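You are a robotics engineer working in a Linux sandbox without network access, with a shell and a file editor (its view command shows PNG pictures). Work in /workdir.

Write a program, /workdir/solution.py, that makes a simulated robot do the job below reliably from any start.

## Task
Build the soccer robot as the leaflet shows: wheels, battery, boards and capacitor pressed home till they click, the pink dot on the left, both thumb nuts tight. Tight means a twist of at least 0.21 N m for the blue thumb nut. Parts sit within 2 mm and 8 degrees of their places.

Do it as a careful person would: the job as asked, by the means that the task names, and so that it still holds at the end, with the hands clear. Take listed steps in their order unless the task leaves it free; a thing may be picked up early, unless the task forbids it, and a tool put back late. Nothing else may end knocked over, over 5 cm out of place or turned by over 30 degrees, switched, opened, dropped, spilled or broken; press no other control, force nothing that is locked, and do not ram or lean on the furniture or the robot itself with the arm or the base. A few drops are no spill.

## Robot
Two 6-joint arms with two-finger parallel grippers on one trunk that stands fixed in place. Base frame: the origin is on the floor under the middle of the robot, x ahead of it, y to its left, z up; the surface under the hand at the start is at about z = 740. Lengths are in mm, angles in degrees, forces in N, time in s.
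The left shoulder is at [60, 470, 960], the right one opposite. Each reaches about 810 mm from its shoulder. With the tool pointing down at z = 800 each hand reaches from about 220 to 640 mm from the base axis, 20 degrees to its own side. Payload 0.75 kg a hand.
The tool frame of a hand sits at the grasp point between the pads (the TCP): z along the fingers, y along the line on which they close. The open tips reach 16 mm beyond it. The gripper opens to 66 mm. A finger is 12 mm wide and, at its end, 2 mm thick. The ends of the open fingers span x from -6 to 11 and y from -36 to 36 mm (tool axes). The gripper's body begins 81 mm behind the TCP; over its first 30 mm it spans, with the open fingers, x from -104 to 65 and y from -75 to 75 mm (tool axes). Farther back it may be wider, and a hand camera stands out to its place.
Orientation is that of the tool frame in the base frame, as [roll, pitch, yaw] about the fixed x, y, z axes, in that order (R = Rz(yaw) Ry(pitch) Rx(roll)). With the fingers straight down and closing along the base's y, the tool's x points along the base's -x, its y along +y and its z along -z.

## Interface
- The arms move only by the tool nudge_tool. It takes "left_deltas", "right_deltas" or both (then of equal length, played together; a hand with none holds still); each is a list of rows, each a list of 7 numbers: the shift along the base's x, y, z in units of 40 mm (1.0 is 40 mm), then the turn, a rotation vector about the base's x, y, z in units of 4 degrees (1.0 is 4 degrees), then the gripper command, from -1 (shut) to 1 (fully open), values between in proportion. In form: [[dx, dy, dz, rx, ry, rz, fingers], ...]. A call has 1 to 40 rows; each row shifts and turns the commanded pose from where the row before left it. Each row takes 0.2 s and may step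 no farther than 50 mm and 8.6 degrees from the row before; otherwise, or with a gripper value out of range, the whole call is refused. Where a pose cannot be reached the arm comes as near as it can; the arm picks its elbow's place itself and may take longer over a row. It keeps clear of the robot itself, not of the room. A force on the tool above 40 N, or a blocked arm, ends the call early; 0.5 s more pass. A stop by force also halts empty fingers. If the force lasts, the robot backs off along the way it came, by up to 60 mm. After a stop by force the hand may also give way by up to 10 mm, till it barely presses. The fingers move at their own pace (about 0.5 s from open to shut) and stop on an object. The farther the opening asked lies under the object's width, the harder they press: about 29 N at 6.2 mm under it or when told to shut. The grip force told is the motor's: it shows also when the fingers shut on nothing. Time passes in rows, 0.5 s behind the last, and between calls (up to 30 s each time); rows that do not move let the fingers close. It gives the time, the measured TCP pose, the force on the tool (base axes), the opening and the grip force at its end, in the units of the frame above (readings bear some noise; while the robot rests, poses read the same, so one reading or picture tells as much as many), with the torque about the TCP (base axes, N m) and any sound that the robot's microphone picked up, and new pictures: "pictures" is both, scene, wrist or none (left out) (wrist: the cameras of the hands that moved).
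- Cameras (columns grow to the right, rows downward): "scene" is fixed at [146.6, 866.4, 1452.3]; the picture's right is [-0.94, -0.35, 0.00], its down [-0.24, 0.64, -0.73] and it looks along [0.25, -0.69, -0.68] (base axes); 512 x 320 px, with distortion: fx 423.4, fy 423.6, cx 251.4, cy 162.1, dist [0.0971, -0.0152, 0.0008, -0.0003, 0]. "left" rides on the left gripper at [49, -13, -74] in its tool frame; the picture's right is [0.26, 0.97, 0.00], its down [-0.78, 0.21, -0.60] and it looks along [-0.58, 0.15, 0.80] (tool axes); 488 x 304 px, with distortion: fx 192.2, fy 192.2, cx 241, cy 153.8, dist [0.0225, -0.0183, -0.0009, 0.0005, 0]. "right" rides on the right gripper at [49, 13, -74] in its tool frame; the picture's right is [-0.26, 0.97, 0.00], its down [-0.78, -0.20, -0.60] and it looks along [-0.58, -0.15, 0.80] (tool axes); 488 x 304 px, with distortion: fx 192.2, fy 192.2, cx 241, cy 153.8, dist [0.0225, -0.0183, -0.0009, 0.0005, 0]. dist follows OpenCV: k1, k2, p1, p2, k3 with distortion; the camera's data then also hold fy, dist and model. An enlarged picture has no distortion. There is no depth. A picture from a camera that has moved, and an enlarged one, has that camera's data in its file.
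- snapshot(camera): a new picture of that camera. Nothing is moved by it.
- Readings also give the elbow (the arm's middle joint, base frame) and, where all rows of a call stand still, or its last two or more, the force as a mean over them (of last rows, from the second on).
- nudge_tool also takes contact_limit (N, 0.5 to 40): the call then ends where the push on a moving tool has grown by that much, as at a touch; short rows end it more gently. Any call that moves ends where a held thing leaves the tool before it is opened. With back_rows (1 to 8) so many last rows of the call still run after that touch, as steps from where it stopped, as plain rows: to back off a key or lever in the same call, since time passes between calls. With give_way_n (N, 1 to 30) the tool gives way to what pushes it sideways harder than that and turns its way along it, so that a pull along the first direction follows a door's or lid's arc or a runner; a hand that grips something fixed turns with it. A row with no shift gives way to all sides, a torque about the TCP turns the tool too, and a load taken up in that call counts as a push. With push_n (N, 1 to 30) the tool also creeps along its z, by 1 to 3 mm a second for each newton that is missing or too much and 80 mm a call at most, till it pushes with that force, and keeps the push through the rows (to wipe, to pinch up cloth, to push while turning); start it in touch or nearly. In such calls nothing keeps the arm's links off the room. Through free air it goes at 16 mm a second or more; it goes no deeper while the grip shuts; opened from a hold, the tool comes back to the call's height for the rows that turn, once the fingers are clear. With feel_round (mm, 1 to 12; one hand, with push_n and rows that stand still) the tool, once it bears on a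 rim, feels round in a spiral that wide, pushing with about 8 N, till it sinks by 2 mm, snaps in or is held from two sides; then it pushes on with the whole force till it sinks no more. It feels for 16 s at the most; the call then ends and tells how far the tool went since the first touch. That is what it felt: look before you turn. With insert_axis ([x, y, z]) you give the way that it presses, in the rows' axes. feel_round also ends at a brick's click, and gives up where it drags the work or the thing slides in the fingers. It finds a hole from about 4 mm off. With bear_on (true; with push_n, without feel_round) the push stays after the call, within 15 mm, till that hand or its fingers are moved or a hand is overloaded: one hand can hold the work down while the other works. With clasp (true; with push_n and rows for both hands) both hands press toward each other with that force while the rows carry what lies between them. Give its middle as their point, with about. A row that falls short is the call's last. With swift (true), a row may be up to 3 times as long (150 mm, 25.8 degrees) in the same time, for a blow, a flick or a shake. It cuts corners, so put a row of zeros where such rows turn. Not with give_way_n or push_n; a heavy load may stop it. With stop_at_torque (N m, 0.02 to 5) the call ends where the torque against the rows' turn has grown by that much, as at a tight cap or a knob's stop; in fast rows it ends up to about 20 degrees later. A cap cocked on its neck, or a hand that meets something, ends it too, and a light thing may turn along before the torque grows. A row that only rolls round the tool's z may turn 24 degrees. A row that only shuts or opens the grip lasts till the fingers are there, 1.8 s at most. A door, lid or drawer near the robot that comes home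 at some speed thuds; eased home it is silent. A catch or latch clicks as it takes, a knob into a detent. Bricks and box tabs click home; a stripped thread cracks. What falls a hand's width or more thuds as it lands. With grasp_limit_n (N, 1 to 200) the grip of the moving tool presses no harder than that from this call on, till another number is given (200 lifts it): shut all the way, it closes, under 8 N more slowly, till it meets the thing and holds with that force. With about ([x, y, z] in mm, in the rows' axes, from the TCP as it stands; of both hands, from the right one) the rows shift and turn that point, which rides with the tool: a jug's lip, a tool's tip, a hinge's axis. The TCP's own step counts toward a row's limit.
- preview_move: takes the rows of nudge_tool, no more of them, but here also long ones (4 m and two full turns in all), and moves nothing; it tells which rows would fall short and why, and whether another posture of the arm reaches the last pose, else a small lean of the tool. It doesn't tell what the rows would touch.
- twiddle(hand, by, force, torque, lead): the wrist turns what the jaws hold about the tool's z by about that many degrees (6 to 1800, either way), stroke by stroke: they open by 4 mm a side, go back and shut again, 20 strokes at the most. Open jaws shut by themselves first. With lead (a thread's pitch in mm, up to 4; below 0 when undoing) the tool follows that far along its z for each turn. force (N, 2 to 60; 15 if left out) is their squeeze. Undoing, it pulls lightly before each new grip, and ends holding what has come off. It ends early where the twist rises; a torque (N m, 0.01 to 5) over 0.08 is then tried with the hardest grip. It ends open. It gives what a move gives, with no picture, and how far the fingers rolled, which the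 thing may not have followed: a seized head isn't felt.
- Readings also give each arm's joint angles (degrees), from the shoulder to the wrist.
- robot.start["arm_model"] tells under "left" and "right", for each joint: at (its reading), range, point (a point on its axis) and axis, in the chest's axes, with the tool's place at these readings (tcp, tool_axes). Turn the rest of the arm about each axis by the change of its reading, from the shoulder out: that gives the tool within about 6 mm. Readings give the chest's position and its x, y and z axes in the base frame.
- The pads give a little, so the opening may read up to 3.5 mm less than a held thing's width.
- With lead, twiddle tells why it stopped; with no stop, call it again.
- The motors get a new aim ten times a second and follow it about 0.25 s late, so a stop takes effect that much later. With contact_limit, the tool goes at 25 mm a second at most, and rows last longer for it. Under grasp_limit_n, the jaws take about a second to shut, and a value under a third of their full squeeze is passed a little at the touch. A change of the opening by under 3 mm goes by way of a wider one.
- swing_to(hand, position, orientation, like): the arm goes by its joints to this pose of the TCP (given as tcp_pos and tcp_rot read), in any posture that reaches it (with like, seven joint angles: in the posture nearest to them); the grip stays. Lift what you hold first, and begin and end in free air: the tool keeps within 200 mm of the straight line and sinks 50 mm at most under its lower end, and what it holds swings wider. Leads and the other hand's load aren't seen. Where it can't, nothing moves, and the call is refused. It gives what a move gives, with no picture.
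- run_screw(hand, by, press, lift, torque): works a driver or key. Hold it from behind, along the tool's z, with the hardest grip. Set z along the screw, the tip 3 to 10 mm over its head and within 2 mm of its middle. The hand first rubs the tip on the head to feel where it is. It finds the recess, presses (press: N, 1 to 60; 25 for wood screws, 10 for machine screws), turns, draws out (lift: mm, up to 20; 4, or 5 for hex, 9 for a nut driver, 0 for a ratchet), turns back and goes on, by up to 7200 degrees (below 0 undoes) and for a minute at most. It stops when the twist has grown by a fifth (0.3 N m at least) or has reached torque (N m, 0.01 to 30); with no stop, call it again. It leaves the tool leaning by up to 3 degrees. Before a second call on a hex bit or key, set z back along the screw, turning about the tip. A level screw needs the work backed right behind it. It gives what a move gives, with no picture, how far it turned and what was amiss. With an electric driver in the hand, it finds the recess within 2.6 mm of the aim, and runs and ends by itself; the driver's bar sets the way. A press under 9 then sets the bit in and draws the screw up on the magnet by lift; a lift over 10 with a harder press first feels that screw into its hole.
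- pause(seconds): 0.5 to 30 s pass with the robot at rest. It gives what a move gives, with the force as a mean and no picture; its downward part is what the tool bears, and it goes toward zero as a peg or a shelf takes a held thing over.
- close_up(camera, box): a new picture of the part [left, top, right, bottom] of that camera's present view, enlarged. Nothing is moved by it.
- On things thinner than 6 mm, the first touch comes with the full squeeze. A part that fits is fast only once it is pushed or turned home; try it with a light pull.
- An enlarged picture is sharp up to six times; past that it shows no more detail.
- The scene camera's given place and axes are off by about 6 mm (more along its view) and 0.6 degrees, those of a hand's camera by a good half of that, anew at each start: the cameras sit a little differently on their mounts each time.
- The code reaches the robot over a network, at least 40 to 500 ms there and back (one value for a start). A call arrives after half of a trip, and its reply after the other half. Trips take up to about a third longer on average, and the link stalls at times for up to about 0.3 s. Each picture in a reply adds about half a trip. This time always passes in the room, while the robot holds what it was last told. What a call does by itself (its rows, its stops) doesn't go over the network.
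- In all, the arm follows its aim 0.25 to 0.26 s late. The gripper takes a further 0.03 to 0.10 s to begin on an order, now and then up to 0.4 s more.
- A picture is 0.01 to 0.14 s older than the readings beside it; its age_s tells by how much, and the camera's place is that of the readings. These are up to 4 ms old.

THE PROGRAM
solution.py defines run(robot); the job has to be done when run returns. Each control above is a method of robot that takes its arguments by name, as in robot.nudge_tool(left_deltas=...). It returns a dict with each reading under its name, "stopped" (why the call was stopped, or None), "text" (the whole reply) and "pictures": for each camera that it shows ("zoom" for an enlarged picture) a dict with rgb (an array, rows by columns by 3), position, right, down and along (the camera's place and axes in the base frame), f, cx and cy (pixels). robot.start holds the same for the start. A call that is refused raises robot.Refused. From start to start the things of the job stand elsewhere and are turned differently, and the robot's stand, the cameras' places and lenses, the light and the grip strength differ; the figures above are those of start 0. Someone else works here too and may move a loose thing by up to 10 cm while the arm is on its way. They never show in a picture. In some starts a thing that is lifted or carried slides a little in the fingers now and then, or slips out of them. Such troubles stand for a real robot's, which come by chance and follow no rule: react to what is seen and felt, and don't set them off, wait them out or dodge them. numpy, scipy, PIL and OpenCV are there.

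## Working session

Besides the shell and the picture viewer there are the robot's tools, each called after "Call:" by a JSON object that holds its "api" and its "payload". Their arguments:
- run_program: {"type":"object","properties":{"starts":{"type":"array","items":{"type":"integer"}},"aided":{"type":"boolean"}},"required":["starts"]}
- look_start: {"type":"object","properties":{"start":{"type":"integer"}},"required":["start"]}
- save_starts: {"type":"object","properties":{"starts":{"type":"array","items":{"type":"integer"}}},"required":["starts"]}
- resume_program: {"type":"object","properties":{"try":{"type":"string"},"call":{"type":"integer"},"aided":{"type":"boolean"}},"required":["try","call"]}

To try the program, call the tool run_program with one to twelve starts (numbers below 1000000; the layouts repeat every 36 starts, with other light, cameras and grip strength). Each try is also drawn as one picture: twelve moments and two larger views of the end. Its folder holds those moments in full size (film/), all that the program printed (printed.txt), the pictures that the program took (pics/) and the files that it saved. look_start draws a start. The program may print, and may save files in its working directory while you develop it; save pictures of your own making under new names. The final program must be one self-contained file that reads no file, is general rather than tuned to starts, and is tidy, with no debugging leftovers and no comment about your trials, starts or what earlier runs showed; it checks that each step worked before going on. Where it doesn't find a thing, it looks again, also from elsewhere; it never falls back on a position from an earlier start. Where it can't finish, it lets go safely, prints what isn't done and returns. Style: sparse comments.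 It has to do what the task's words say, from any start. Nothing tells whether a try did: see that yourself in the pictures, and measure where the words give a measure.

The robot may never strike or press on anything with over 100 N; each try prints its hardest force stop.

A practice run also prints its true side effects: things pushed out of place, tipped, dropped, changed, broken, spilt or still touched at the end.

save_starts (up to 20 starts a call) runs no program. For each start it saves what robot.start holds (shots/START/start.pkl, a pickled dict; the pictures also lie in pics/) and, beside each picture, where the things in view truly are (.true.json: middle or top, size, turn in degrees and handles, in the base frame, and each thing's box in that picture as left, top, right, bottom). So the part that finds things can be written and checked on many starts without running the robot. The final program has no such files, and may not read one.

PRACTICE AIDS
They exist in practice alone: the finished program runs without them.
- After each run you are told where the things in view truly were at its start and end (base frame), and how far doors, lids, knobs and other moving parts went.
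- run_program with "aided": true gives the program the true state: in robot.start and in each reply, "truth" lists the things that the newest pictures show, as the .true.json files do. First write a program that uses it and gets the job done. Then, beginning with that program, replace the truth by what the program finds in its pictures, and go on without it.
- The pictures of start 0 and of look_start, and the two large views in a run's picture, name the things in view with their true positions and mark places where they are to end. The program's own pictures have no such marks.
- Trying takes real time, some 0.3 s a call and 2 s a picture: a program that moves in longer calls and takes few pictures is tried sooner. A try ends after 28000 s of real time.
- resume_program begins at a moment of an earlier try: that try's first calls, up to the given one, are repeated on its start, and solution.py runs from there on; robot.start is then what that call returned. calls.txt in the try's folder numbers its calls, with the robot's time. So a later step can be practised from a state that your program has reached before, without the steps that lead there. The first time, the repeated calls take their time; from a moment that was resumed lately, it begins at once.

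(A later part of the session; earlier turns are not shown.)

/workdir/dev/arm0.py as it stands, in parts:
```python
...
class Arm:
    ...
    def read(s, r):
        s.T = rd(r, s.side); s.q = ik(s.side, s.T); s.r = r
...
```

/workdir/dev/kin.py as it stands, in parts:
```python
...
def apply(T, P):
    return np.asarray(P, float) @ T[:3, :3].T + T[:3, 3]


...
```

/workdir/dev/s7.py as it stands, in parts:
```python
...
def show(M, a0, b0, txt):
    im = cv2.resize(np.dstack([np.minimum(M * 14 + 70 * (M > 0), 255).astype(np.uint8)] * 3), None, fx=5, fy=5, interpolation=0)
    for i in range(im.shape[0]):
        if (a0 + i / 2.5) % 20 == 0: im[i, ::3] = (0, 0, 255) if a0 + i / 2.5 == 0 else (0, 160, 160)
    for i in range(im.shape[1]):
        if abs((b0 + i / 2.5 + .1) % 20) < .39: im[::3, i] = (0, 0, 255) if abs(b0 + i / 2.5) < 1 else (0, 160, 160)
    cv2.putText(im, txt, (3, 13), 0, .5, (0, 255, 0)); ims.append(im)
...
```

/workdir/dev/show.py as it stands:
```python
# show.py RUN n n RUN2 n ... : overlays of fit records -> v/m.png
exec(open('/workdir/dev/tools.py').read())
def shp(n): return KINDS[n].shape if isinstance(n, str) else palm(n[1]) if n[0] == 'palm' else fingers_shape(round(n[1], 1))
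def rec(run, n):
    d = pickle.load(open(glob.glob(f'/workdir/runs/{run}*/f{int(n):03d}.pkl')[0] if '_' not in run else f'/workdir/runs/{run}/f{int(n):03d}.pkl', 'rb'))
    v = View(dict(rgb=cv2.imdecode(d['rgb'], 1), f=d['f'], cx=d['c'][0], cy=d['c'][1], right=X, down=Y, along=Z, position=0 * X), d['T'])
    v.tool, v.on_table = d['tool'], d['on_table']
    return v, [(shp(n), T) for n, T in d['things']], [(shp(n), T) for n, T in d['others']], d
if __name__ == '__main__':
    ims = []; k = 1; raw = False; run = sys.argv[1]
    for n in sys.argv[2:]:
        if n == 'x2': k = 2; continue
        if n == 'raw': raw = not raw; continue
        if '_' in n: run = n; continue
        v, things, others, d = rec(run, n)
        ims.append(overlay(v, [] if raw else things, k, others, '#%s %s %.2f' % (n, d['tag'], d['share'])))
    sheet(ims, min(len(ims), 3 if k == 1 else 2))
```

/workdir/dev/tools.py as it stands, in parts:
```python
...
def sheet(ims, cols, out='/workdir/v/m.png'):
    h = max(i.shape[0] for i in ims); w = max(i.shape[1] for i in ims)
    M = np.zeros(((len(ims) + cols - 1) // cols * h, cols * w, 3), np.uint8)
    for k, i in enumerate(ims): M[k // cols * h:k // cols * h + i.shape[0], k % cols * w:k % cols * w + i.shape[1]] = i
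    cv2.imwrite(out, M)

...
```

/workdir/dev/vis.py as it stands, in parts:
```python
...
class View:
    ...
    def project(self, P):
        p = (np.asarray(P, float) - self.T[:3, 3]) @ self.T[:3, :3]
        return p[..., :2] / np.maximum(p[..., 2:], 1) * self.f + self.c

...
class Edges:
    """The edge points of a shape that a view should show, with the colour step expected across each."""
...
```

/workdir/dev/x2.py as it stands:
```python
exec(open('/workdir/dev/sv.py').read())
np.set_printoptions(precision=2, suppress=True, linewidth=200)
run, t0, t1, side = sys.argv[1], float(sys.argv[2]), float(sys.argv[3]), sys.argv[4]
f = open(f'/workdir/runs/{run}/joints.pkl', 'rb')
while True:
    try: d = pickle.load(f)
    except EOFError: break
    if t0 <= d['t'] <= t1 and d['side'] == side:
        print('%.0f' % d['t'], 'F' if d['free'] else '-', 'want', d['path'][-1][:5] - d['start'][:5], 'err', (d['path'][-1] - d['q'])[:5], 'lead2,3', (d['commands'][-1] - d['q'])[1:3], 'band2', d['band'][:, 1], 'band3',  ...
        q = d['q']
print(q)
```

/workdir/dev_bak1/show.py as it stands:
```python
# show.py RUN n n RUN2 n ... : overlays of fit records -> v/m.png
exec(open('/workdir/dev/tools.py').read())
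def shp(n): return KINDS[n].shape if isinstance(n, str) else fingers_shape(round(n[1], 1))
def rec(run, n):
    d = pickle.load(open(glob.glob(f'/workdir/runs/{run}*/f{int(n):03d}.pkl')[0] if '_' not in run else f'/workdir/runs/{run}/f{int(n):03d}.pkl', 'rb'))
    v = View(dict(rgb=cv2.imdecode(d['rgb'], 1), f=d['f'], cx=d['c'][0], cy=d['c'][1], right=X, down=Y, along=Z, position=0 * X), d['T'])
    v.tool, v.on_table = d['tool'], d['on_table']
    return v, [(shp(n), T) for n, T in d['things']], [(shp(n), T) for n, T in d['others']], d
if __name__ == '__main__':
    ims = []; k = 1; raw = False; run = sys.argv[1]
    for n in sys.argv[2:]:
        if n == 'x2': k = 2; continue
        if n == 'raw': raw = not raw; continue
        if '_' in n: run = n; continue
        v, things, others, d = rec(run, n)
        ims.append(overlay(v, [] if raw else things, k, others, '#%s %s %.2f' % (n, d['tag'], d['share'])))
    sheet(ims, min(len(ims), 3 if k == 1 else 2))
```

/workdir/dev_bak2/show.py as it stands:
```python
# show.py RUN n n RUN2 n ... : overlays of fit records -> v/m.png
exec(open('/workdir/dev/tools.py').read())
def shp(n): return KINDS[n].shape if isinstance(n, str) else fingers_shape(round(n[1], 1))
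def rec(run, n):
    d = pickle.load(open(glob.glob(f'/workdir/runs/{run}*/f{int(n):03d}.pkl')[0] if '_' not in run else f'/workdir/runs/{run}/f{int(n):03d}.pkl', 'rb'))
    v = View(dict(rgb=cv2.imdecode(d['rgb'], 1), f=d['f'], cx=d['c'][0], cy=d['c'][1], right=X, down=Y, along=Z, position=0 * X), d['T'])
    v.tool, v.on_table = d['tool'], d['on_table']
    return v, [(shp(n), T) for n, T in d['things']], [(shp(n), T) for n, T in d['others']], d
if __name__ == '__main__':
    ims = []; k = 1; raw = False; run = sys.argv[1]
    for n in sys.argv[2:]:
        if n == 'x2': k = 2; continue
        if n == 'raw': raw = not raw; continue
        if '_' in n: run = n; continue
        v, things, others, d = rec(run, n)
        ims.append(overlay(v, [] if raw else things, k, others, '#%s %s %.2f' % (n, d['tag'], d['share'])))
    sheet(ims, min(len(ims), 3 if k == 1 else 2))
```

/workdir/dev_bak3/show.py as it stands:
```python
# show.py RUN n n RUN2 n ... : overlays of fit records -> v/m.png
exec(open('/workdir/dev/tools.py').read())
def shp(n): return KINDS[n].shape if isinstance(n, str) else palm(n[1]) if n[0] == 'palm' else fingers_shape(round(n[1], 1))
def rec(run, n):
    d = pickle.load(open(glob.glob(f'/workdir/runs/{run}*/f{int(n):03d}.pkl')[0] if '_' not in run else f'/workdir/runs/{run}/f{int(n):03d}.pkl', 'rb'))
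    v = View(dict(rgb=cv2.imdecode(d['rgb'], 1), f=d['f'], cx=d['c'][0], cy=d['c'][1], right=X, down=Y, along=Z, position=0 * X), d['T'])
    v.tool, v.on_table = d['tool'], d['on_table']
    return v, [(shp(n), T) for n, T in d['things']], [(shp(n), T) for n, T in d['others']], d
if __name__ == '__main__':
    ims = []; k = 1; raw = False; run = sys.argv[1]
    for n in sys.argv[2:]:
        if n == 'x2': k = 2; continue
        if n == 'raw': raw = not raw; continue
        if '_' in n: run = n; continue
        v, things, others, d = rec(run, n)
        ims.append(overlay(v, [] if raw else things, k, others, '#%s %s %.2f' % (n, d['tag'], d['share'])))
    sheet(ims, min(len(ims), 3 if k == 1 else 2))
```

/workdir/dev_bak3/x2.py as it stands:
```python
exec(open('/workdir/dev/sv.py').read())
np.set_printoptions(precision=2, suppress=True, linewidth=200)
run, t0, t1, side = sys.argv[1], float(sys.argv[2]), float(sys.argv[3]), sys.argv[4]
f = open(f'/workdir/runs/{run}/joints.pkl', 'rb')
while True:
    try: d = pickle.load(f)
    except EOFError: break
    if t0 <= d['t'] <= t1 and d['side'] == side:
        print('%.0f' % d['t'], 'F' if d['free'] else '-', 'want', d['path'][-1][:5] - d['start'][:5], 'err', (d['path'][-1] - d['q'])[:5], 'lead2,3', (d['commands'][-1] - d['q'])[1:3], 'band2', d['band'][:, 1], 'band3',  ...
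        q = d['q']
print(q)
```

```bash
cd /workdir; ./py dev/show.py 044_start77 raw 391 392 393 394 396 400 408 416 420
```

```text
(no output)
```

View /workdir/v/m.png

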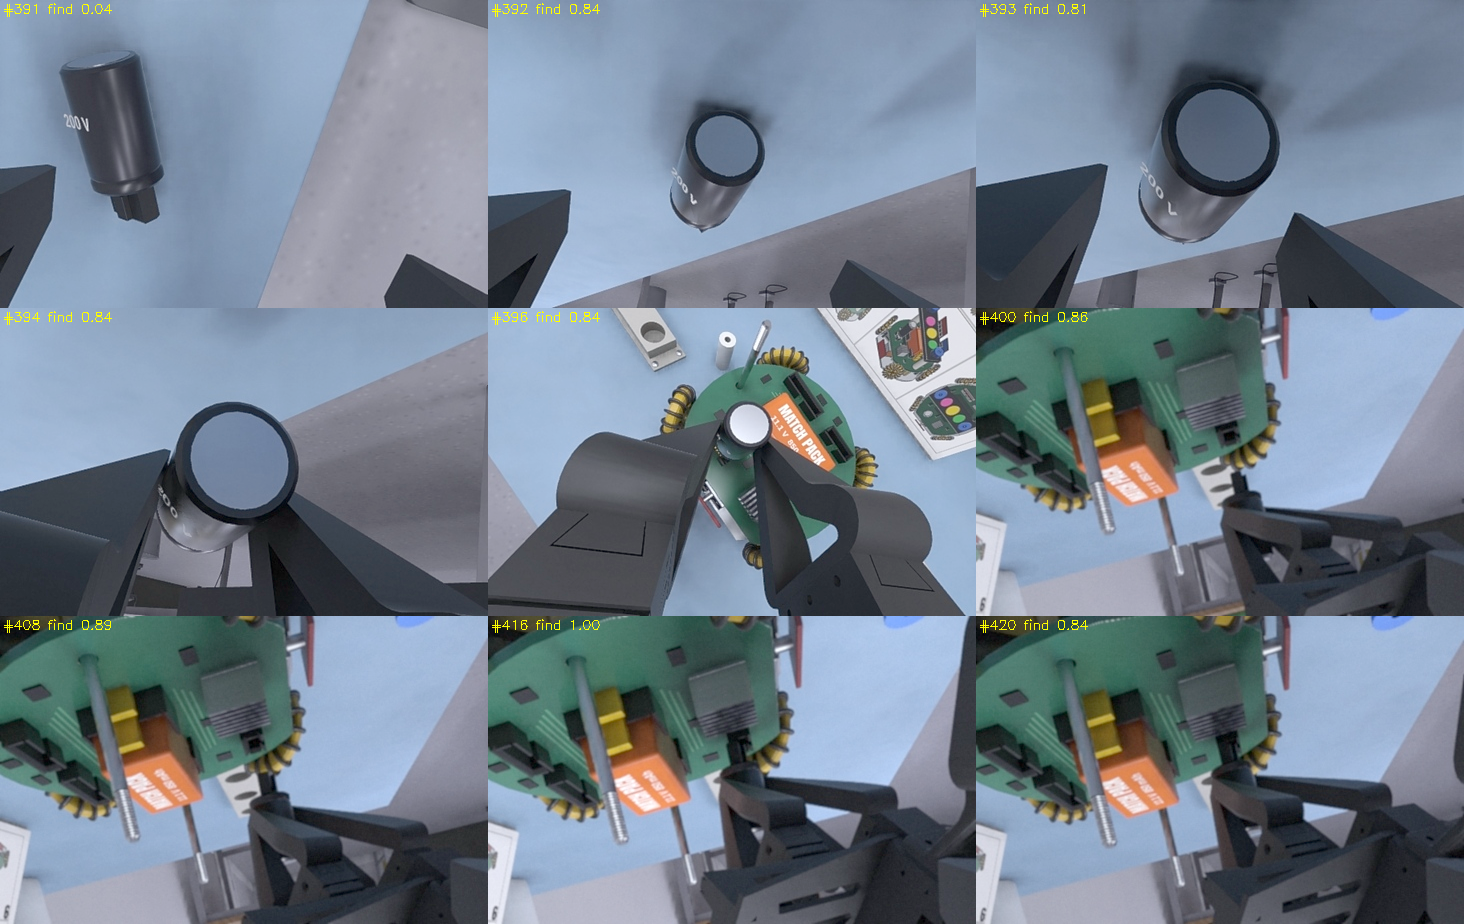

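```bash
cd /workdir; W=165 ./tl 044_start77 1500 1550 "news\|sight" | head -40; cat > dev/x4.py <<'EOF'
import sys; sys.argv=['x']
exec(open('/workdir/dev/show.py').read().split("if __name__")[0])
ims = []
for n in (391, 392, 393, 394, 400, 408, 416, 428):
    v, things, others, d = rec('044_start77', n)
    T = things[0][1]
    im = cv2.resize((255 * (v.rgb[..., ::-1] / 255.) ** 0.6).astype(np.uint8), None, fx=4, fy=4, interpolation=cv2.INTER_CUBIC)
    e = Edges(v, things[0][0], T, others, gap=2, most=1500)
    P = v.project(apply(T, e.P)) * 4 + 1.5
    for p in P: cv2.circle(im, tuple(p.round().astype(int)), 1, (0, 255, 0), -1)
    for p in v.project(apply(T, np.array([(-10.9, y, 31) for y in (-5.5, 0, 5.5)]))) * 4 + 1.5: cv2.circle(im, tuple(p.round().astype(int)), 3, (0, 0, 255), -1)
    c = v.project(apply(T, (0, 0, 22 if n < 396 else 6))) * 4; r = 380 if n < 396 else 130
    crop = cv2.getRectSubPix(im, (2 * r, 2 * r), tuple(map(float, c)))
    ims.append(cv2.resize(crop, (380, 380), interpolation=cv2.INTER_AREA))
sheet(ims, 4)
EOF
./py dev/x4.py
```

```text
1500 #337 find 0.85 [-0.3 1.1 0.8] [0.4 0 0 ] sd 1.45 
1500 WAY capacitor left 0.1 True None [0.2 -0.1 -1. 1.7 -0.6 44.5]
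1507 #339 find 0.72 [-0.2 0 0 ] [-0.1 -0.2 -0.1] sd 3.22 
1507 aim [0.5 -0.4 -19.6 0 0.1 -0.5] [0.9 0.5 1.2 0.7 0.9 4.6]
1507 watch 7 1.3 (np.float64(1.6), np.float64(0.7), array([3., 180., -60.]))
1517 #341 find 0.71 [0 0 -0.1] [0.1 0.2 0 ] sd 3.96 
1517 #343 find 0.68 [-0.6 1.8 -2.9] [0.5 0.5 -2.3] sd 2.89 
1517 aim [0.4 -0.4 -17.7 0.1 -1.4 2.8] [0.3 0.4 0.4 0.7 0.8 2.8]
1520 near 9.7 [0.5 0.4 0 ] [-0.4 -0.6 -0.3] [2.1 -0.9 3.6]
1520 #345 find 0.64 [0.2 -0.1 0 ] [-0.1 -0.6 0.2] sd 4.97 
1520 #347 find 0.75 [-0.1 0.8 0.4] [0.1 -0.4 1.1] sd 2.76 
1520 aim [0.3 0.4 -11.2 -0.3 0.2 -1.5] [0.3 0.5 0.4 0.9 0.9 3.1]
1522 near 3.8 [0.4 0.6 0 ] [-0.1 -0.2 -0.2] [1.8 -2.2 3. ]
1523 near 1.8 [-0.1 -0.4 0 ] [-0.1 -0.2 -0.2] [0.4 -0.3 3. ]
1524 down 8.3 8.0 [-0.2 0 0 -0.1 -0.2 -0.2] [0.8 -0.5 4. ] 
1525 down 5.5 6.3 [-0.5 0.4 0 0 -0.1 -0.1] [1.8 -0.5 5.4] 
1526 down 3.0 5.9 [-0.5 0.5 0 0 0 -0.1] [0.8 -0.2 9.3] 
1527 down 1.4 5.8 [-0.5 0.2 0 0 0 0 ] [-3.9 3.1 8.6] 
1532 rocked 4.5 [-1.6 1.2 0 0.1 0.4 0.2] [4.8 -3.7 10.5] 
1533 down 0.0 4.0 [-1.6 1.2 0 0.3 0.2 0.2] [2.3 -2.6 10.2] 
1533 #349 find 0.66 [-0.2 0 0 ] [0.4 1.2 0.3] sd 4.83 
1533 #351 find 0.83 [-1. 0.7 0.2] [0.9 1.7 0.1] sd 4.75 
1533 aim [-0.9 0.3 0 -0.8 -3. -0.6] [0.3 0.5 0.4 1. 1.1 4.8]
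1533 left 4.7 [0.3 0 0 -0.8 -3. -0.6] [2.3 -2.6 10.2] 
1535 down 2.2 4.1 [0.1 0 0 0.1 -0.3 0 ] [11. -9.8 0.2] 
1536 down -0.3 4.3 [-0.2 -0.2 0 0.6 0.5 0.1] [10 -7.6 0 ] 
1538 down -2.2 3.7 [-0.4 0.3 0 0.2 0.2 -0.2] [-12.7 10.1 7.5] 
1539 down -4 3.0 [-2.4 1.6 0 0.4 0.7 0.1] [-2.4 1.7 11.2] 
1543 rocked 2.8 [-2.7 1.5 0 0.3 0.5 0 ] [-0.5 0.1 10.1] 
1544 down -4 2.3 [-3.2 1.8 0 0.4 0.7 0.1] [2.8 -2.1 12. ] 
1544 #353 find 0.58 [0.4 -0.3 1.2] [0.1 0.4 0 ] sd 10.19 
1544 #354 find 0.64 [0.7 -0.3 -0.3] [-2. -4. -0.4] sd 8.99 
1544 #355 find 0.58 [-0.4 0.3 0.7] [1.2 2. 0.1] sd 4.76 
1544 #356 find 0.55 [0 -0.4 -0.3] [0.2 0.9 -2.9] sd 3.78 
1544 #357 find 0.48 [-2.7 1.8 -1.5] [0.6 0.3 1. ] sd 6.0 
1544 #358 find 0.46 [1.9 -1.1 1.1] [-0.8 -1.5 -0.2] sd 3.56 
1544 #359 find 0.66 [3.3 -1.7 4.5] [-0.7 -1.6 0.8] sd 3.79 
1544 #361 find 0.24 [-4.2 1.4 1.2] [0.3 -1.3 -0.8] sd 5.92 
1544 #362 find 0.28 [-1.6 1.4 -2.2] [-0.4 2.3 0.7] sd 5.13 
1544 #363 find 0.22 [-6.3 0 -4. ] [2.5 2.5 -2. ] sd 4.81 
```

View /workdir/v/m.png

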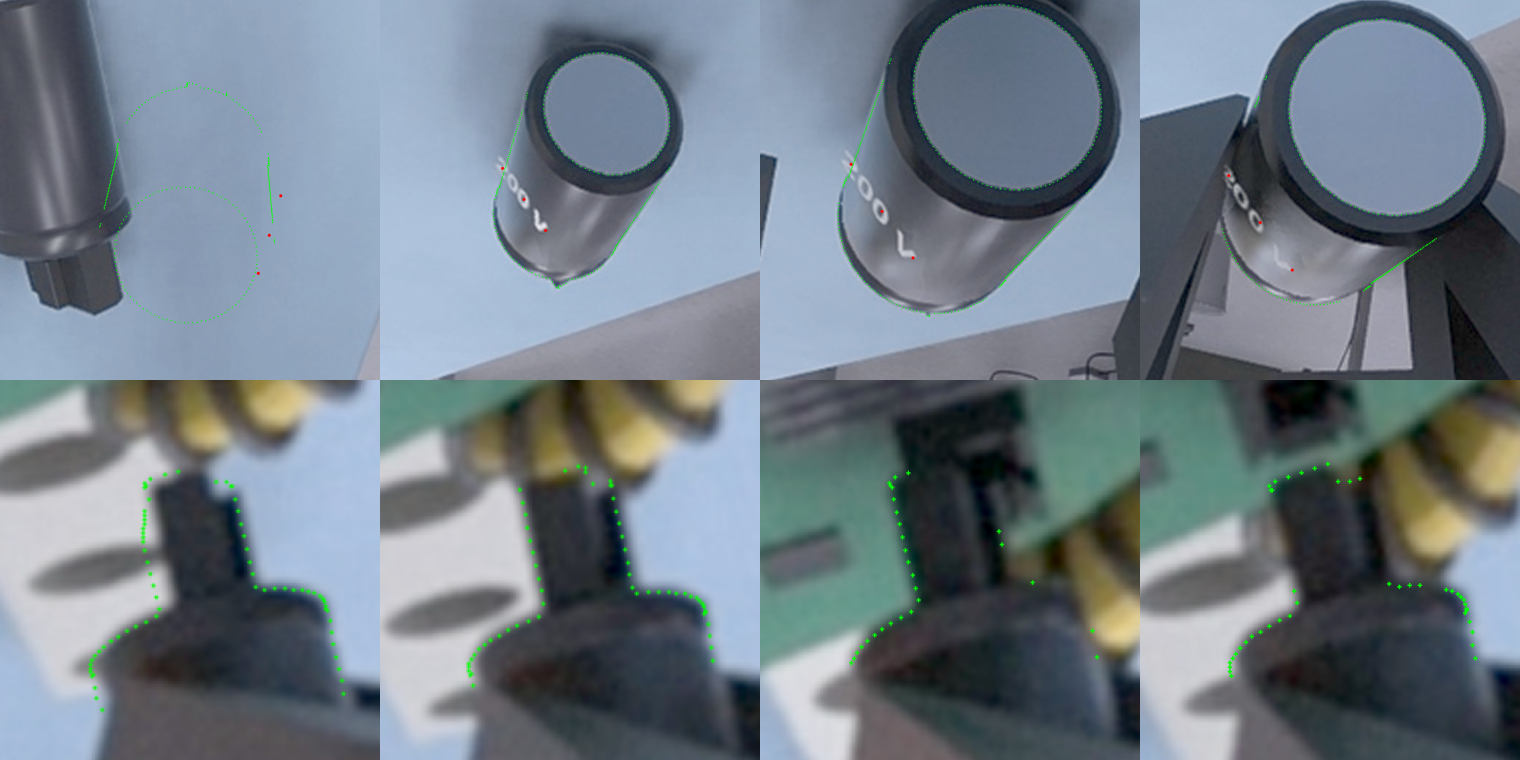

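```bash
cd /workdir; W=165 ./tl 044_start77 1544 1582 "xxx" | head -50; ./py dev/x2.py 044_start77 1516 1549 left;  ./py dev/x2.py 044_start77 1694 1719 left; ./py dev/show.py 044_start77 343 351 361 349 353 359
```

```text
1544 down -4 2.3 [-3.2 1.8 0 0.4 0.7 0.1] [2.8 -2.1 12. ] 
1544 #352 sight 0.78 [-0.2 -1.6 -0.3] [0.1 -0.6 -0.6] sd 0.23 
1544 #353 find 0.58 [0.4 -0.3 1.2] [0.1 0.4 0 ] sd 10.19 
1544 #354 find 0.64 [0.7 -0.3 -0.3] [-2. -4. -0.4] sd 8.99 
1544 #355 find 0.58 [-0.4 0.3 0.7] [1.2 2. 0.1] sd 4.76 
1544 #356 find 0.55 [0 -0.4 -0.3] [0.2 0.9 -2.9] sd 3.78 
1544 #357 find 0.48 [-2.7 1.8 -1.5] [0.6 0.3 1. ] sd 6.0 
1544 #358 find 0.46 [1.9 -1.1 1.1] [-0.8 -1.5 -0.2] sd 3.56 
1544 #359 find 0.66 [3.3 -1.7 4.5] [-0.7 -1.6 0.8] sd 3.79 
1544 #360 sight 0.68 [0.8 -0.8 0.7] [-0.2 -0.8 -0.1] sd 0.2 
1544 #361 find 0.24 [-4.2 1.4 1.2] [0.3 -1.3 -0.8] sd 5.92 
1544 #362 find 0.28 [-1.6 1.4 -2.2] [-0.4 2.3 0.7] sd 5.13 
1544 #363 find 0.22 [-6.3 0 -4. ] [2.5 2.5 -2. ] sd 4.81 
1544 #364 find 0.32 [-5.3 1.7 2. ] [1.1 2.1 -0.2] sd 6.24 
1544 #365 find 0.21 [6.1 -3.1 -3.5] [1.3 1.1 -0.7] sd 3.55 
1544 #366 find 0.56 [-6.4 1.4 -0.1] [1.5 0.3 -1.2] sd 4.22 
1544 #367 find 0.25 [2.4 -0.6 -0.1] [-2.2 0.6 2.2] sd 4.27 
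1544 news [-10.7 3.8 -4.2 19.4 33.8 -0.3] 283.5 [-8. -3.3 -1.3 2.4 16.9 -20.1]
1544 aim [-2.8 9.7 0 21.7 15.8 16.7] [0.4 0.9 0.4 2.4 1.7 3.5]
1544 left 4.0 [-9.9 16.9 0 21.7 15.8 16.7] [2.8 -2.1 12. ] 
1549 #368 sight 0.27 [-0.6 -1.8 -1.1] [0.2 -0.4 -1. ] sd 0.41 
1549 #369 find 0.39 [-0.1 0 -0.3] [-0.4 -0.8 0 ] sd 4.58 
1549 #370 find 0.36 [1.1 -0.8 1.3] [-1.7 -0.5 2.9] sd 6.33 
1549 #371 find 0.43 [2.4 -1.3 4.1] [0 -0.6 -2.3] sd 7.19 
1549 #372 find 0.20 [-1.8 1.5 -0.5] [-3.3 -0.9 5.3] sd 5.62 
1549 #373 find 0.26 [0.6 -0.2 1. ] [1.4 1.6 -1.4] sd 5.93 
1549 #374 find 0.17 [-0.1 0.1 0.4] [-0.7 3.8 5.3] sd 3.63 
1549 #375 find 0.48 [1.9 -0.9 4.1] [0.1 -2. -2.9] sd 4.13 
1549 #376 sight 0.26 [-0.3 -2.2 1.4] [-0.3 -1.1 0.3] sd 0.38 
1549 #377 find 0.32 [-0.1 0.2 -2.6] [0.8 -2.3 -1.7] sd 3.37 
1549 #378 find 0.39 [-0.2 0.4 -0.2] [-0.9 -2.7 -0.3] sd 3.23 
1549 #379 find 0.32 [-4.4 0.8 -1.5] [1.6 -0.5 -1.7] sd 3.48 
1549 #380 find 0.58 [-6. 1.2 -1.9] [1.8 3. -0.6] sd 3.7 
1549 #381 find 0.30 [3.9 -1.1 -4.3] [-1.3 0.1 1.8] sd 3.04 
1549 #382 find 0.47 [-1.2 -0.3 -0.8] [1. 0.8 -1. ] sd 2.47 
1549 #383 find 0.41 [0.8 -0.1 0.3] [-0.8 -2. -0.2] sd 3.04 
1549 news [-6.9 1.8 -4.2 12. 22.4 -0.2] 108.3 [-4.2 -1.5 -0.6 -2.7 15.6 0.7]
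1549 aim [-1.4 12.9 -19.8 28.9 11.1 19.1] [0.8 1. 0.7 1.4 1.5 2.8]
1549 TROUBLE a short step leaves the reach of the arm
1558 WAY capacitor left 9.3 False None [0.1 0.4 -0.9 1.7 3. 40.4]
1569 #384 find 0.21 [-4.7 2. 0.4] [-0.6 0.1 -0.2] sd 10.28 
1569 #385 find 0.20 [-5.3 2. 0.8] [-2.1 -5.2 -1.1] sd 10.02 
1569 #386 find 0.23 [-3.2 0.8 1.3] [-0.8 -0.9 -3.5] sd 8.45 
1569 #387 find 0.13 [-5.8 3. -0.5] [-1.7 -3.7 6.2] sd 8.77 
1569 #388 find 0.23 [0 -0.1 0.3] [0.1 0.3 0.3] sd 3.23 
1569 #389 find 0.07 [0.1 0 0.1] [0.1 0 -0.5] sd 3.73 
1569 #390 find 0.34 [0 -0.9 2.8] [0.3 1.7 -2.3] sd 4.28 
1572 down 9.3 8.6 [0.4 0.3 0 0.1 0 -0.1] [-0.9 0.6 3.2] 
1574 down 6.1 5.0 [0.3 0.2 0 0.2 -0.1 -0.3] [-1. 0.1 2.6] 
1575 down 2.5 3.4 [0.4 0.1 0 0.1 0 -0.4] [-2.4 2.5 10.6] 
1520 F want [-0.67  0.06  1.21  2.22 -1.83] err [ 0.08 -0.57  0.7  -0.01 -0.69] lead2,3 [-0.71  0.51] band2 [-2.68 -0.14] band3 [-0.86 -0.2 ] [ 2. -1.  4.]
1522 F want [ 0.34  0.23  0.63 -0.91 -1.08] err [ 0.08 -0.34  0.21 -0.03 -0.08] lead2,3 [-0.48  0.01] band2 [-2.68 -0.14] band3 [-0.86 -0.2 ] [ 2. -2.  3.]
1523 F want [ 0.1   0.06  0.17 -0.02 -0.25] err [-0.02 -0.04 -0.06  0.01  0.07] lead2,3 [-0.3  -0.25] band2 [-2.79 -0.27] band3 [-0.86 -0.19] [ 0. -0.  3.]
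1524 - want [-0.03  0.06  0.43  0.04 -0.69] err [-0.03 -0.22  0.37  0.05 -0.36] lead2,3 [-0.48  0.18] band2 [-2.79 -0.27] band3 [-0.86 -0.2 ] [ 1. -0.  4.]
1525 - want [-0.03  0.06  0.42  0.06 -0.6 ] err [-0.01 -0.07  0.31  0.03 -0.26] lead2,3 [-0.34  0.11] band2 [-2.8  -0.27] band3 [-0.86 -0.2 ] [ 2. -0.  5.]
1526 - want [-0.01  0.06  0.58  0.05 -0.73] err [ 0.01  0.08  0.44  0.01 -0.52] lead2,3 [-0.19  0.25] band2 [-2.8  -0.27] band3 [-0.86 -0.2 ] [ 1. -0.  9.]
1527 - want [ 0.01  0.19  0.57  0.02 -0.77] err [-0.03  0.22  0.5   0.06 -0.72] lead2,3 [-0.05  0.3 ] band2 [-2.79 -0.27] band3 [-0.86 -0.2 ] [-4.  3.  9.]
1532 - want [-0.03  0.22  0.5   0.06 -0.72] err [ 0.05  0.12  0.35 -0.14 -0.12] lead2,3 [-0.15  0.1 ] band2 [-2.8  -0.27] band3 [-0.86 -0.2 ] [ 5. -4. 10.]
1533 - want [ 0.05  0.22  0.44 -0.13 -0.31] err [-0.09  0.22  0.32  0.24 -0.12] lead2,3 [-0.04  0.12] band2 [-2.8  -0.27] band3 [-0.86 -0.2 ] [ 2. -3. 10.]
1535 - want [-0.5  -1.81  4.45  1.89 -5.36] err [-0.09  0.07  0.3   0.35 -0.51] lead2,3 [-2.69  0.12] band2 [-2.76 -0.26] band3 [-0.85 -0.19] [ 11. -10.   0.]
1536 - want [-0.08 -0.06  1.13  0.41 -1.65] err [-0.09  0.56 -0.16  0.22 -0.09] lead2,3 [-2.2  -0.35] band2 [-2.75 -0.25] band3 [-0.85 -0.18] [10. -8.  0.]
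1538 - want [-0.11  1.05 -0.75  0.22  0.46] err [-0.    0.53  0.17  0.02 -0.49] lead2,3 [ 0.28 -0.68] band2 [-2.76 -0.26] band3 [-0.85 -0.18] [-13.  10.   8.]
1539 - want [-0.    0.69  0.27  0.04 -0.74] err [ 0.    0.58  0.2  -0.09  0.03] lead2,3 [0.32 0.01] band2 [-2.77 -0.26] band3 [-0.85 -0.19] [-2.  2. 11.]
1543 - want [ 0.    0.58  0.2  -0.09  0.03] err [-0.05  0.39  0.54  0.   -0.32] lead2,3 [0.13 0.35] band2 [-2.77 -0.26] band3 [-0.85 -0.19] [-0.  0. 10.]
1544 - want [-0.05  0.39  0.54  0.   -0.32] err [-0.04  0.37  0.43 -0.08  0.01] lead2,3 [0.12 0.24] band2 [-2.77 -0.26] band3 [-0.85 -0.19] [ 3. -2. 12.]
1549 - want [ 0.   -1.87 -1.59 -0.29  3.44] err [ 0.12 -0.63  0.14 -0.43 -0.09] lead2,3 [-3.39 -0.7 ] band2 [-2.77 -0.26] band3 [-0.84 -0.18] [ 4. -3. -3.]
[-38.33  36.75  73.14   1.65  52.37 -15.43]
1694 F want [ 0.29 -0.06  0.79 -0.33 -1.09] err [ 0.13  0.02 -0.68 -0.07  0.45] lead2,3 [-2.67 -1.14] band2 [-2.7   0.09] band3 [-1.21 -0.45] [ 13. -18.  -3.]
1696 F want [ 0.25 -0.06  0.38 -0.45 -0.7 ] err [ 0.17  0.13 -0.33 -0.25  0.21] lead2,3 [-2.56 -0.88] band2 [-2.69  0.09] band3 [-1.29 -0.54] [  9. -11.  -3.]
1697 F want [ 0.18  2.52 -4.15 -0.15  2.62] err [ 0.1   0.23 -1.07  0.07  0.45] lead2,3 [ 0.37 -2.52] band2 [-2.67  0.13] band3 [-1.43 -0.7 ] [-11.  15.   2.]
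1698 - want [ 0.11  0.87 -1.25  0.07  0.09] err [ 0.08  0.23 -0.13 -0.16 -0.02] lead2,3 [ 0.46 -1.68] band2 [-2.58  0.23] band3 [-1.55 -0.81] [-13.  14.   4.]
1699 - want [ 0.08  0.42 -0.04 -0.17 -0.24] err [ 0.05  0.56 -0.42 -0.42  0.32] lead2,3 [ 0.8  -1.98] band2 [-2.59  0.23] band3 [-1.54 -0.8 ] [ 4. -9.  9.]
1704 - want [ 0.05  0.56 -0.42 -0.42  0.32] err [-0.01 -0.1   0.93 -0.72 -0.31] lead2,3 [ 0.14 -0.63] band2 [-2.57  0.25] band3 [-1.58 -0.84] [-11.  12.   8.]
1705 - want [-0.01  0.06  0.5  -0.71  0.02] err [ 0.04  0.08  0.34 -0.93  0.13] lead2,3 [ 0.32 -0.48] band2 [-2.57  0.24] band3 [-1.57 -0.83] [ 2. -2.  9.]
1707 - want [-0.35  0.06  0.59  0.08  0.3 ] err [-0.03 -0.1   0.25 -0.87 -0.11] lead2,3 [ 0.14 -0.56] band2 [-2.58  0.24] band3 [-1.56 -0.82] [-9. 12.  6.]
1709 - want [-0.03  0.06  0.4  -0.87 -0.38] err [ 0.12  0.06  0.08 -1.39 -0.18] lead2,3 [ 0.3  -0.73] band2 [-2.58  0.23] band3 [-1.56 -0.81] [  8. -12.  13.]
1713 - want [ 0.16 -1.78  3.49 -1.42 -2.64] err [ 0.06  0.9  -0.73 -0.26  0.46] lead2,3 [-1.71 -2.19] band2 [-2.62  0.19] band3 [-1.44 -0.7 ] [-2.  1. -4.]
1714 - want [ 0.07 -0.06  0.84 -0.28 -0.61] err [ 0.07  0.61 -0.66 -0.3   0.52] lead2,3 [-2.   -1.34] band2 [-2.63  0.17] band3 [-1.41 -0.67] [ 13. -16.  -1.]
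1716 - want [ 0.08 -0.06  0.81 -0.3  -0.63] err [ 0.09  0.28  0.13 -0.42 -0.1 ] lead2,3 [-2.35 -0.52] band2 [-2.63  0.17] band3 [-1.39 -0.65] [ 11. -14.   0.]
1717 - want [ 0.1  -0.06  1.13 -0.41 -0.95] err [ 0.05  0.55  0.01 -0.36 -0.04] lead2,3 [-2.08 -0.63] band2 [-2.63  0.16] band3 [-1.37 -0.63] [ 11. -14.   0.]
1718 - want [ 0.01  2.89 -3.93 -0.33  2.67] err [ 0.07  0.84 -0.24 -0.61  0.17] lead2,3 [ 1.03 -1.71] band2 [-2.62  0.19] band3 [-1.45 -0.71] [-12.  12.  11.]
[-51.1   60.08  42.92  36.99  88.37  66.35]
```

View /workdir/v/m.png

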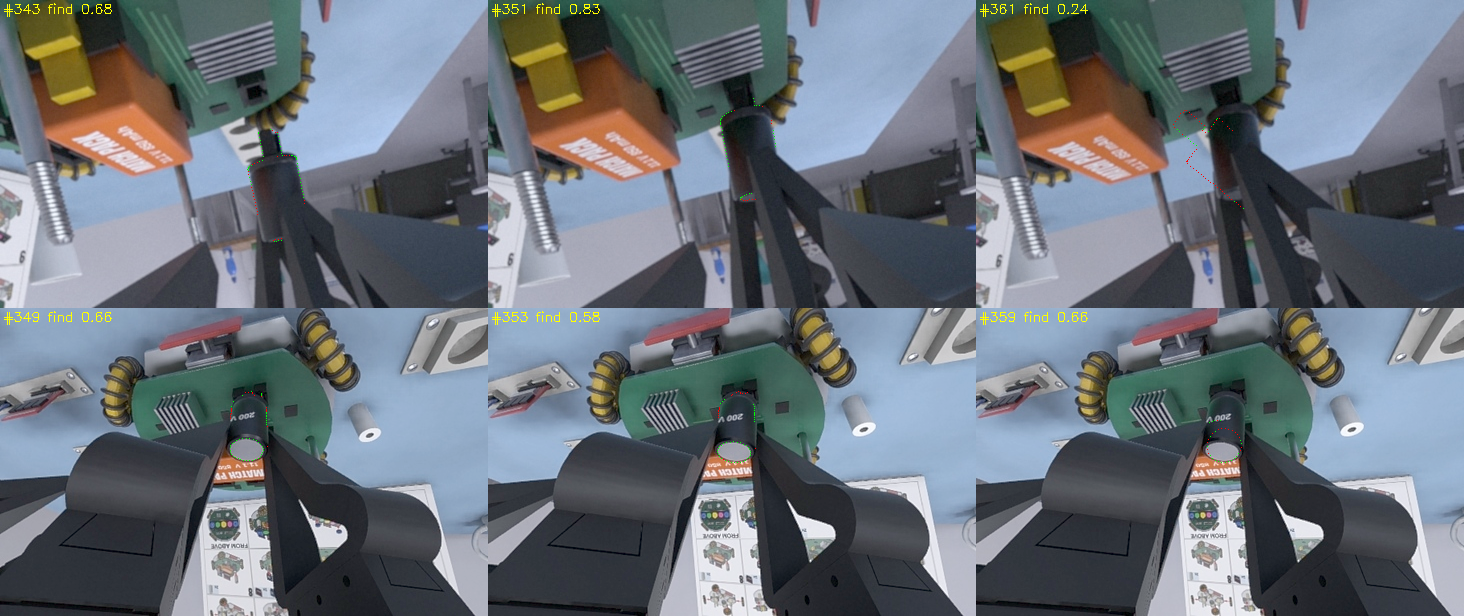

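```bash
cd /workdir; W=150 ./tl 044_start77 2100 2260 "sight\|news" | head -75; grep -a "find" runs/044_start77/log.txt | awk '$1>=2140 && $1<=2200' | head -12 | cut -c1-30
```

```text
2100 WAY capacitor left 24.9 False None [0.4 0.6 -0.7 -5.1 -10.2 26.1]
2115 #618 find 0.72 [-0.3 -0.9 -0.3] [-2.1 1.5 -0.1] sd 4.99 
2118 down 10.2 10.3 [-2. 1.2 0 0.1 0.2 -0.2] [-0.5 -0.3 3.5] 
2119 down 7.7 8.6 [-2. 1.6 0 -0.2 0.6 0.1] [0 -1. 2.6] 
2120 down 5.2 6.8 [-1.1 0.8 0 -0.3 0.4 0.1] [-0.3 -1.4 2.6] 
2121 down 2.7 1.6 [-0.2 -0.3 0 -0.5 0.2 0 ] [-0.4 -0.7 3.3] 
2122 down -0.9 1.3 [-0.4 -0.4 0 -0.5 0.3 0 ] [-1.8 0.4 8.4] 
2123 down -3.2 1.2 [-0.9 -0.4 0 -0.4 0.5 -0.1] [-2.8 1.8 14.3] 
2129 WAY capacitor left 0.0 True None [0 0 -1. 0 3. 44.6]
2137 #619 find 0.84 [3. -3.3 0.3] [0 0.1 0 ] sd 5.0 
2139 #620 find 0.85 [-0.2 0.2 -0.2] [0.1 0 0.2] sd 1.93 
2144 gripped capacitor 20.8 22 [-2.1 0.3 -1.9 0.6 -0.3 0.3]
2146 #621 find 0.97 [-0.1 0.6 0.2] [0.6 2.1 4.7] sd 0.99 
2146 WAY capacitor left 0.0 True None [0 0 -1. -0.5 2.4 46.3]
2152 #623 find 0.56 [0 -0.1 -0.1] [0.1 0.2 0.4] sd 3.78 
2152 #624 find 0.41 [0.2 0.6 0.8] [7.5 -0.3 1.3] sd 5.94 
2152 #625 find 0.82 [0.1 0.3 0.3] [-0.5 0.1 0.8] sd 4.26 
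2152 aim [-0.7 -2. -27. -8.3 0 -1.3] [0.6 1. 1.6 1.9 1.2 6. ]
2152 watch 12 2.0 (np.float64(1.6), np.float64(0.8), array([59., 153., -96.]))
2162 #627 find 0.78 [0 -0.1 0.2] [0.1 0.1 0 ] sd 5.04 
2162 #629 find 0.86 [-0.7 -1.1 -2.1] [-2.6 -1.8 0.4] sd 2.28 
2162 aim [-1. -2.3 -24.9 -6. 1.2 -2.9] [0.3 0.5 0.4 1. 0.6 2.8]
2165 near 14.5 [-0.9 1. 0 ] [0.6 -0.3 0 ] [15.8 -10.8 -0.8]
2165 #631 find 0.93 [0.1 0.1 -0.2] [-1.6 0.2 0 ] sd 5.05 
2165 #633 find 0.79 [-0.1 -0.5 -0.4] [-2.1 -0.1 -0.8] sd 1.88 
2165 aim [-1.1 1.1 -14.5 3.4 -0.2 0.5] [0.3 0.5 0.4 1. 0.6 2.4]
2168 near 7.8 [-0.5 0.4 0 ] [0.5 -0.4 0.2] [-11.2 8.9 -0.8]
2169 near 4.5 [0.1 1. 0 ] [0.4 -0.5 0.2] [2.8 -2. 3. ]
2170 down 11.0 13.0 [0.2 1.3 0 0.4 -0.6 0.2] [2. -1. 2.8] 
2171 down 8.5 9.8 [0.7 1.1 0 0.4 -0.6 0.2] [2.9 -1.2 3.7] 
2172 down 6.0 8.7 [0.6 1.2 0 0.4 -0.6 0.2] [1.4 -1.4 2.9] 
2173 down 4.2 7.1 [0.5 0.9 0 0.4 -0.5 0.3] [7.6 -3.8 10.1] 
2174 down 2.6 7.0 [0.1 1.1 0 0.5 -0.4 0.3] [5.7 -3.7 11. ] 
2179 rocked 6.8 [-0.5 1.3 0 0.6 -0.2 0.3] [-8.1 6.8 4.7] 
2180 down 2.3 6.6 [-0.8 1.4 0 0.6 -0.2 0.3] [4.3 -3.5 10.1] 
2180 #635 find 0.94 [0.1 0.7 0 ] [1. -0.4 -0.2] sd 5.09 
2180 #637 find 0.74 [0.5 -1.5 0 ] [-3.1 -0.5 1. ] sd 2.81 
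2180 aim [-1.4 1.1 0 2.1 0.2 -0.6] [0.3 0.6 0.5 1.2 0.7 3.4]
2180 left 7.5 [-1.5 1.9 0 2.1 0.2 -0.6] [4.3 -3.5 10.1] 
2182 down 5.0 8.0 [-0.8 0.8 0 0.7 -0.3 -0.2] [-13.1 10 0.3] 
2183 down 3.5 7.5 [-1.3 1.1 0 0.8 -0.1 0.1] [9. -4.5 13.8] 
2188 rocked 7.9 [-0.9 -0.1 0 0.3 -0.3 0.1] [-12.7 9.5 4. ] 
2189 down 3.4 7.9 [-1.2 0.2 0 0.3 -0.3 0.1] [-9.2 6.5 4.8] 
2190 down 1.4 7.2 [-2.2 1. 0 0.6 -0.3 0 ] [6.3 -2.8 12.6] 
2190 #639 find 0.85 [-0.1 -0.3 0.2] [-1.1 0.1 0.2] sd 5.06 
2190 #641 find 0.71 [0.2 0 -0.2] [-0.6 0 0.3] sd 2.87 
2190 aim [-2.5 0.7 0 2.1 -0.5 -0.3] [0.3 0.6 0.5 1.2 0.7 3.4]
2190 left 7.2 [-2.3 1.6 0 2.1 -0.5 -0.3] [6.3 -2.8 12.6] 
2194 #643 find 0.80 [-0.5 0.1 0.6] [0.7 0.7 -0.8] sd 9.57 
2194 #645 find 0.87 [0.1 -0.2 -0.6] [-2.7 -0.9 -1.6] sd 1.85 
2194 aim [-3.1 3. -22.9 3. 0.2 5.3] [0.3 0.5 0.4 0.9 0.6 2.5]
2197 near 17.0 [-0.7 2.1 0 ] [1.4 0.5 0.3] [15.7 -11.3 0.4]
2197 #647 find 0.64 [0 0.1 -0.1] [0.2 0 0 ] sd 5.1 
2197 #649 find 0.84 [0.1 0.2 -0.8] [-2.2 -0.1 -0.2] sd 1.99 
2197 aim [-0.3 1.6 -16.6 2. 0.9 0.2] [0.3 0.5 0.5 0.9 0.6 2.5]
2200 near 6.7 [-0.6 1.1 0 ] [0.6 -0.4 0 ] [-15. 11. -2.4]
2201 near 2.4 [0.4 0.9 0 ] [0.3 -0.8 0 ] [-6.7 5.8 1.1]
2202 down 8.9 7.6 [0.9 1.3 0 0.2 -1. 0 ] [-14.6 10.2 -1.3] 
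2203 down 5.1 7.3 [0.4 1.8 0 0.3 -0.9 0 ] [3.8 -2.5 7.3] 
2204 down 2.8 7.0 [0.1 1.8 0 0.3 -0.8 0 ] [-2.1 2.2 6.3] 
2209 rocked 8.1 [0.4 1.6 0 0.5 -0.2 0.1] [6.2 -5.4 -2.1] 
2210 down 3.6 8.4 [-0.1 2. 0 0.6 -0.1 0.1] [8.2 -6.9 -1. ] 
2212 down 1.9 7.3 [-1.2 2.5 0 0.9 0.3 0 ] [9.2 -6.8 -2.3] 
2213 down 0.8 7.2 [-1. 2.2 0 0.9 0.4 0.1] [15.9 -12. 0.3] 
2214 down -1.3 8.6 [-0.5 3.2 0 1.3 0.5 0 ] [7.3 -4.9 -0.7] 
2214 #651 find 0.81 [0 0.2 0.1] [0.8 0 0 ] sd 5.09 
2214 #653 find 0.77 [0.2 -0.2 0.1] [-1. 0.2 0.9] sd 2.95 
2214 aim [-0.8 2.3 0 0.8 0.7 -0.7] [0.3 0.5 0.5 1. 0.7 3.5]
2214 left 8.8 [-1. 2.6 0 0.8 0.7 -0.7] [7.3 -4.9 -0.7] 
2217 down 6.3 8.3 [-2.7 0.9 0 0.8 0.8 0.2] [13. -9.7 -2.2] 
2218 down 3.8 7.4 [-1.4 0.1 0 0.7 0.7 0.2] [16.3 -11.6 -0.7] 
2219 down 2.9 7.6 [-1.3 0.2 0 0.7 0.7 0.2] [7.9 -4.3 -1.6] 
2220 down 1.1 7.8 [-1.5 2.1 0 1.2 0.9 0.2] [15.1 -10.6 -0.3] 
2222 down -0.7 7.1 [-1.5 3.7 0 1.7 1. 0.1] [15.3 -10.9 1.2] 
2226 rocked 7.2 [-3.5 4.3 0 1.2 0.2 0.2] [-0.2 -0.3 9.7] 
2146 #621 find 0.97 moved [-0.
2152 #623 find 0.56 moved [-0.
2152 #624 find 0.41 moved [0.2
2152 #625 find 0.82 moved [0.1
2162 #627 find 0.78 moved [ 0.
2162 #629 find 0.86 moved [-0.
2165 #631 find 0.93 moved [ 0.
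2165 #633 find 0.79 moved [-0.
2180 #635 find 0.94 moved [ 0.
2180 #637 find 0.74 moved [ 0.
2190 #639 find 0.85 moved [-0.
2190 #641 find 0.71 moved [ 0.
```

```bash
cd /workdir; sed -i 's/for n in (391, 392, 393, 394, 400, 408, 416, 428):/for n in (619, 620, 621, 631, 629, 633, 637, 645):/; s/n < 396/n in (619, 620, 621)/g' dev/x4.py; ./py dev/x4.py
```

```text
(no output)
```

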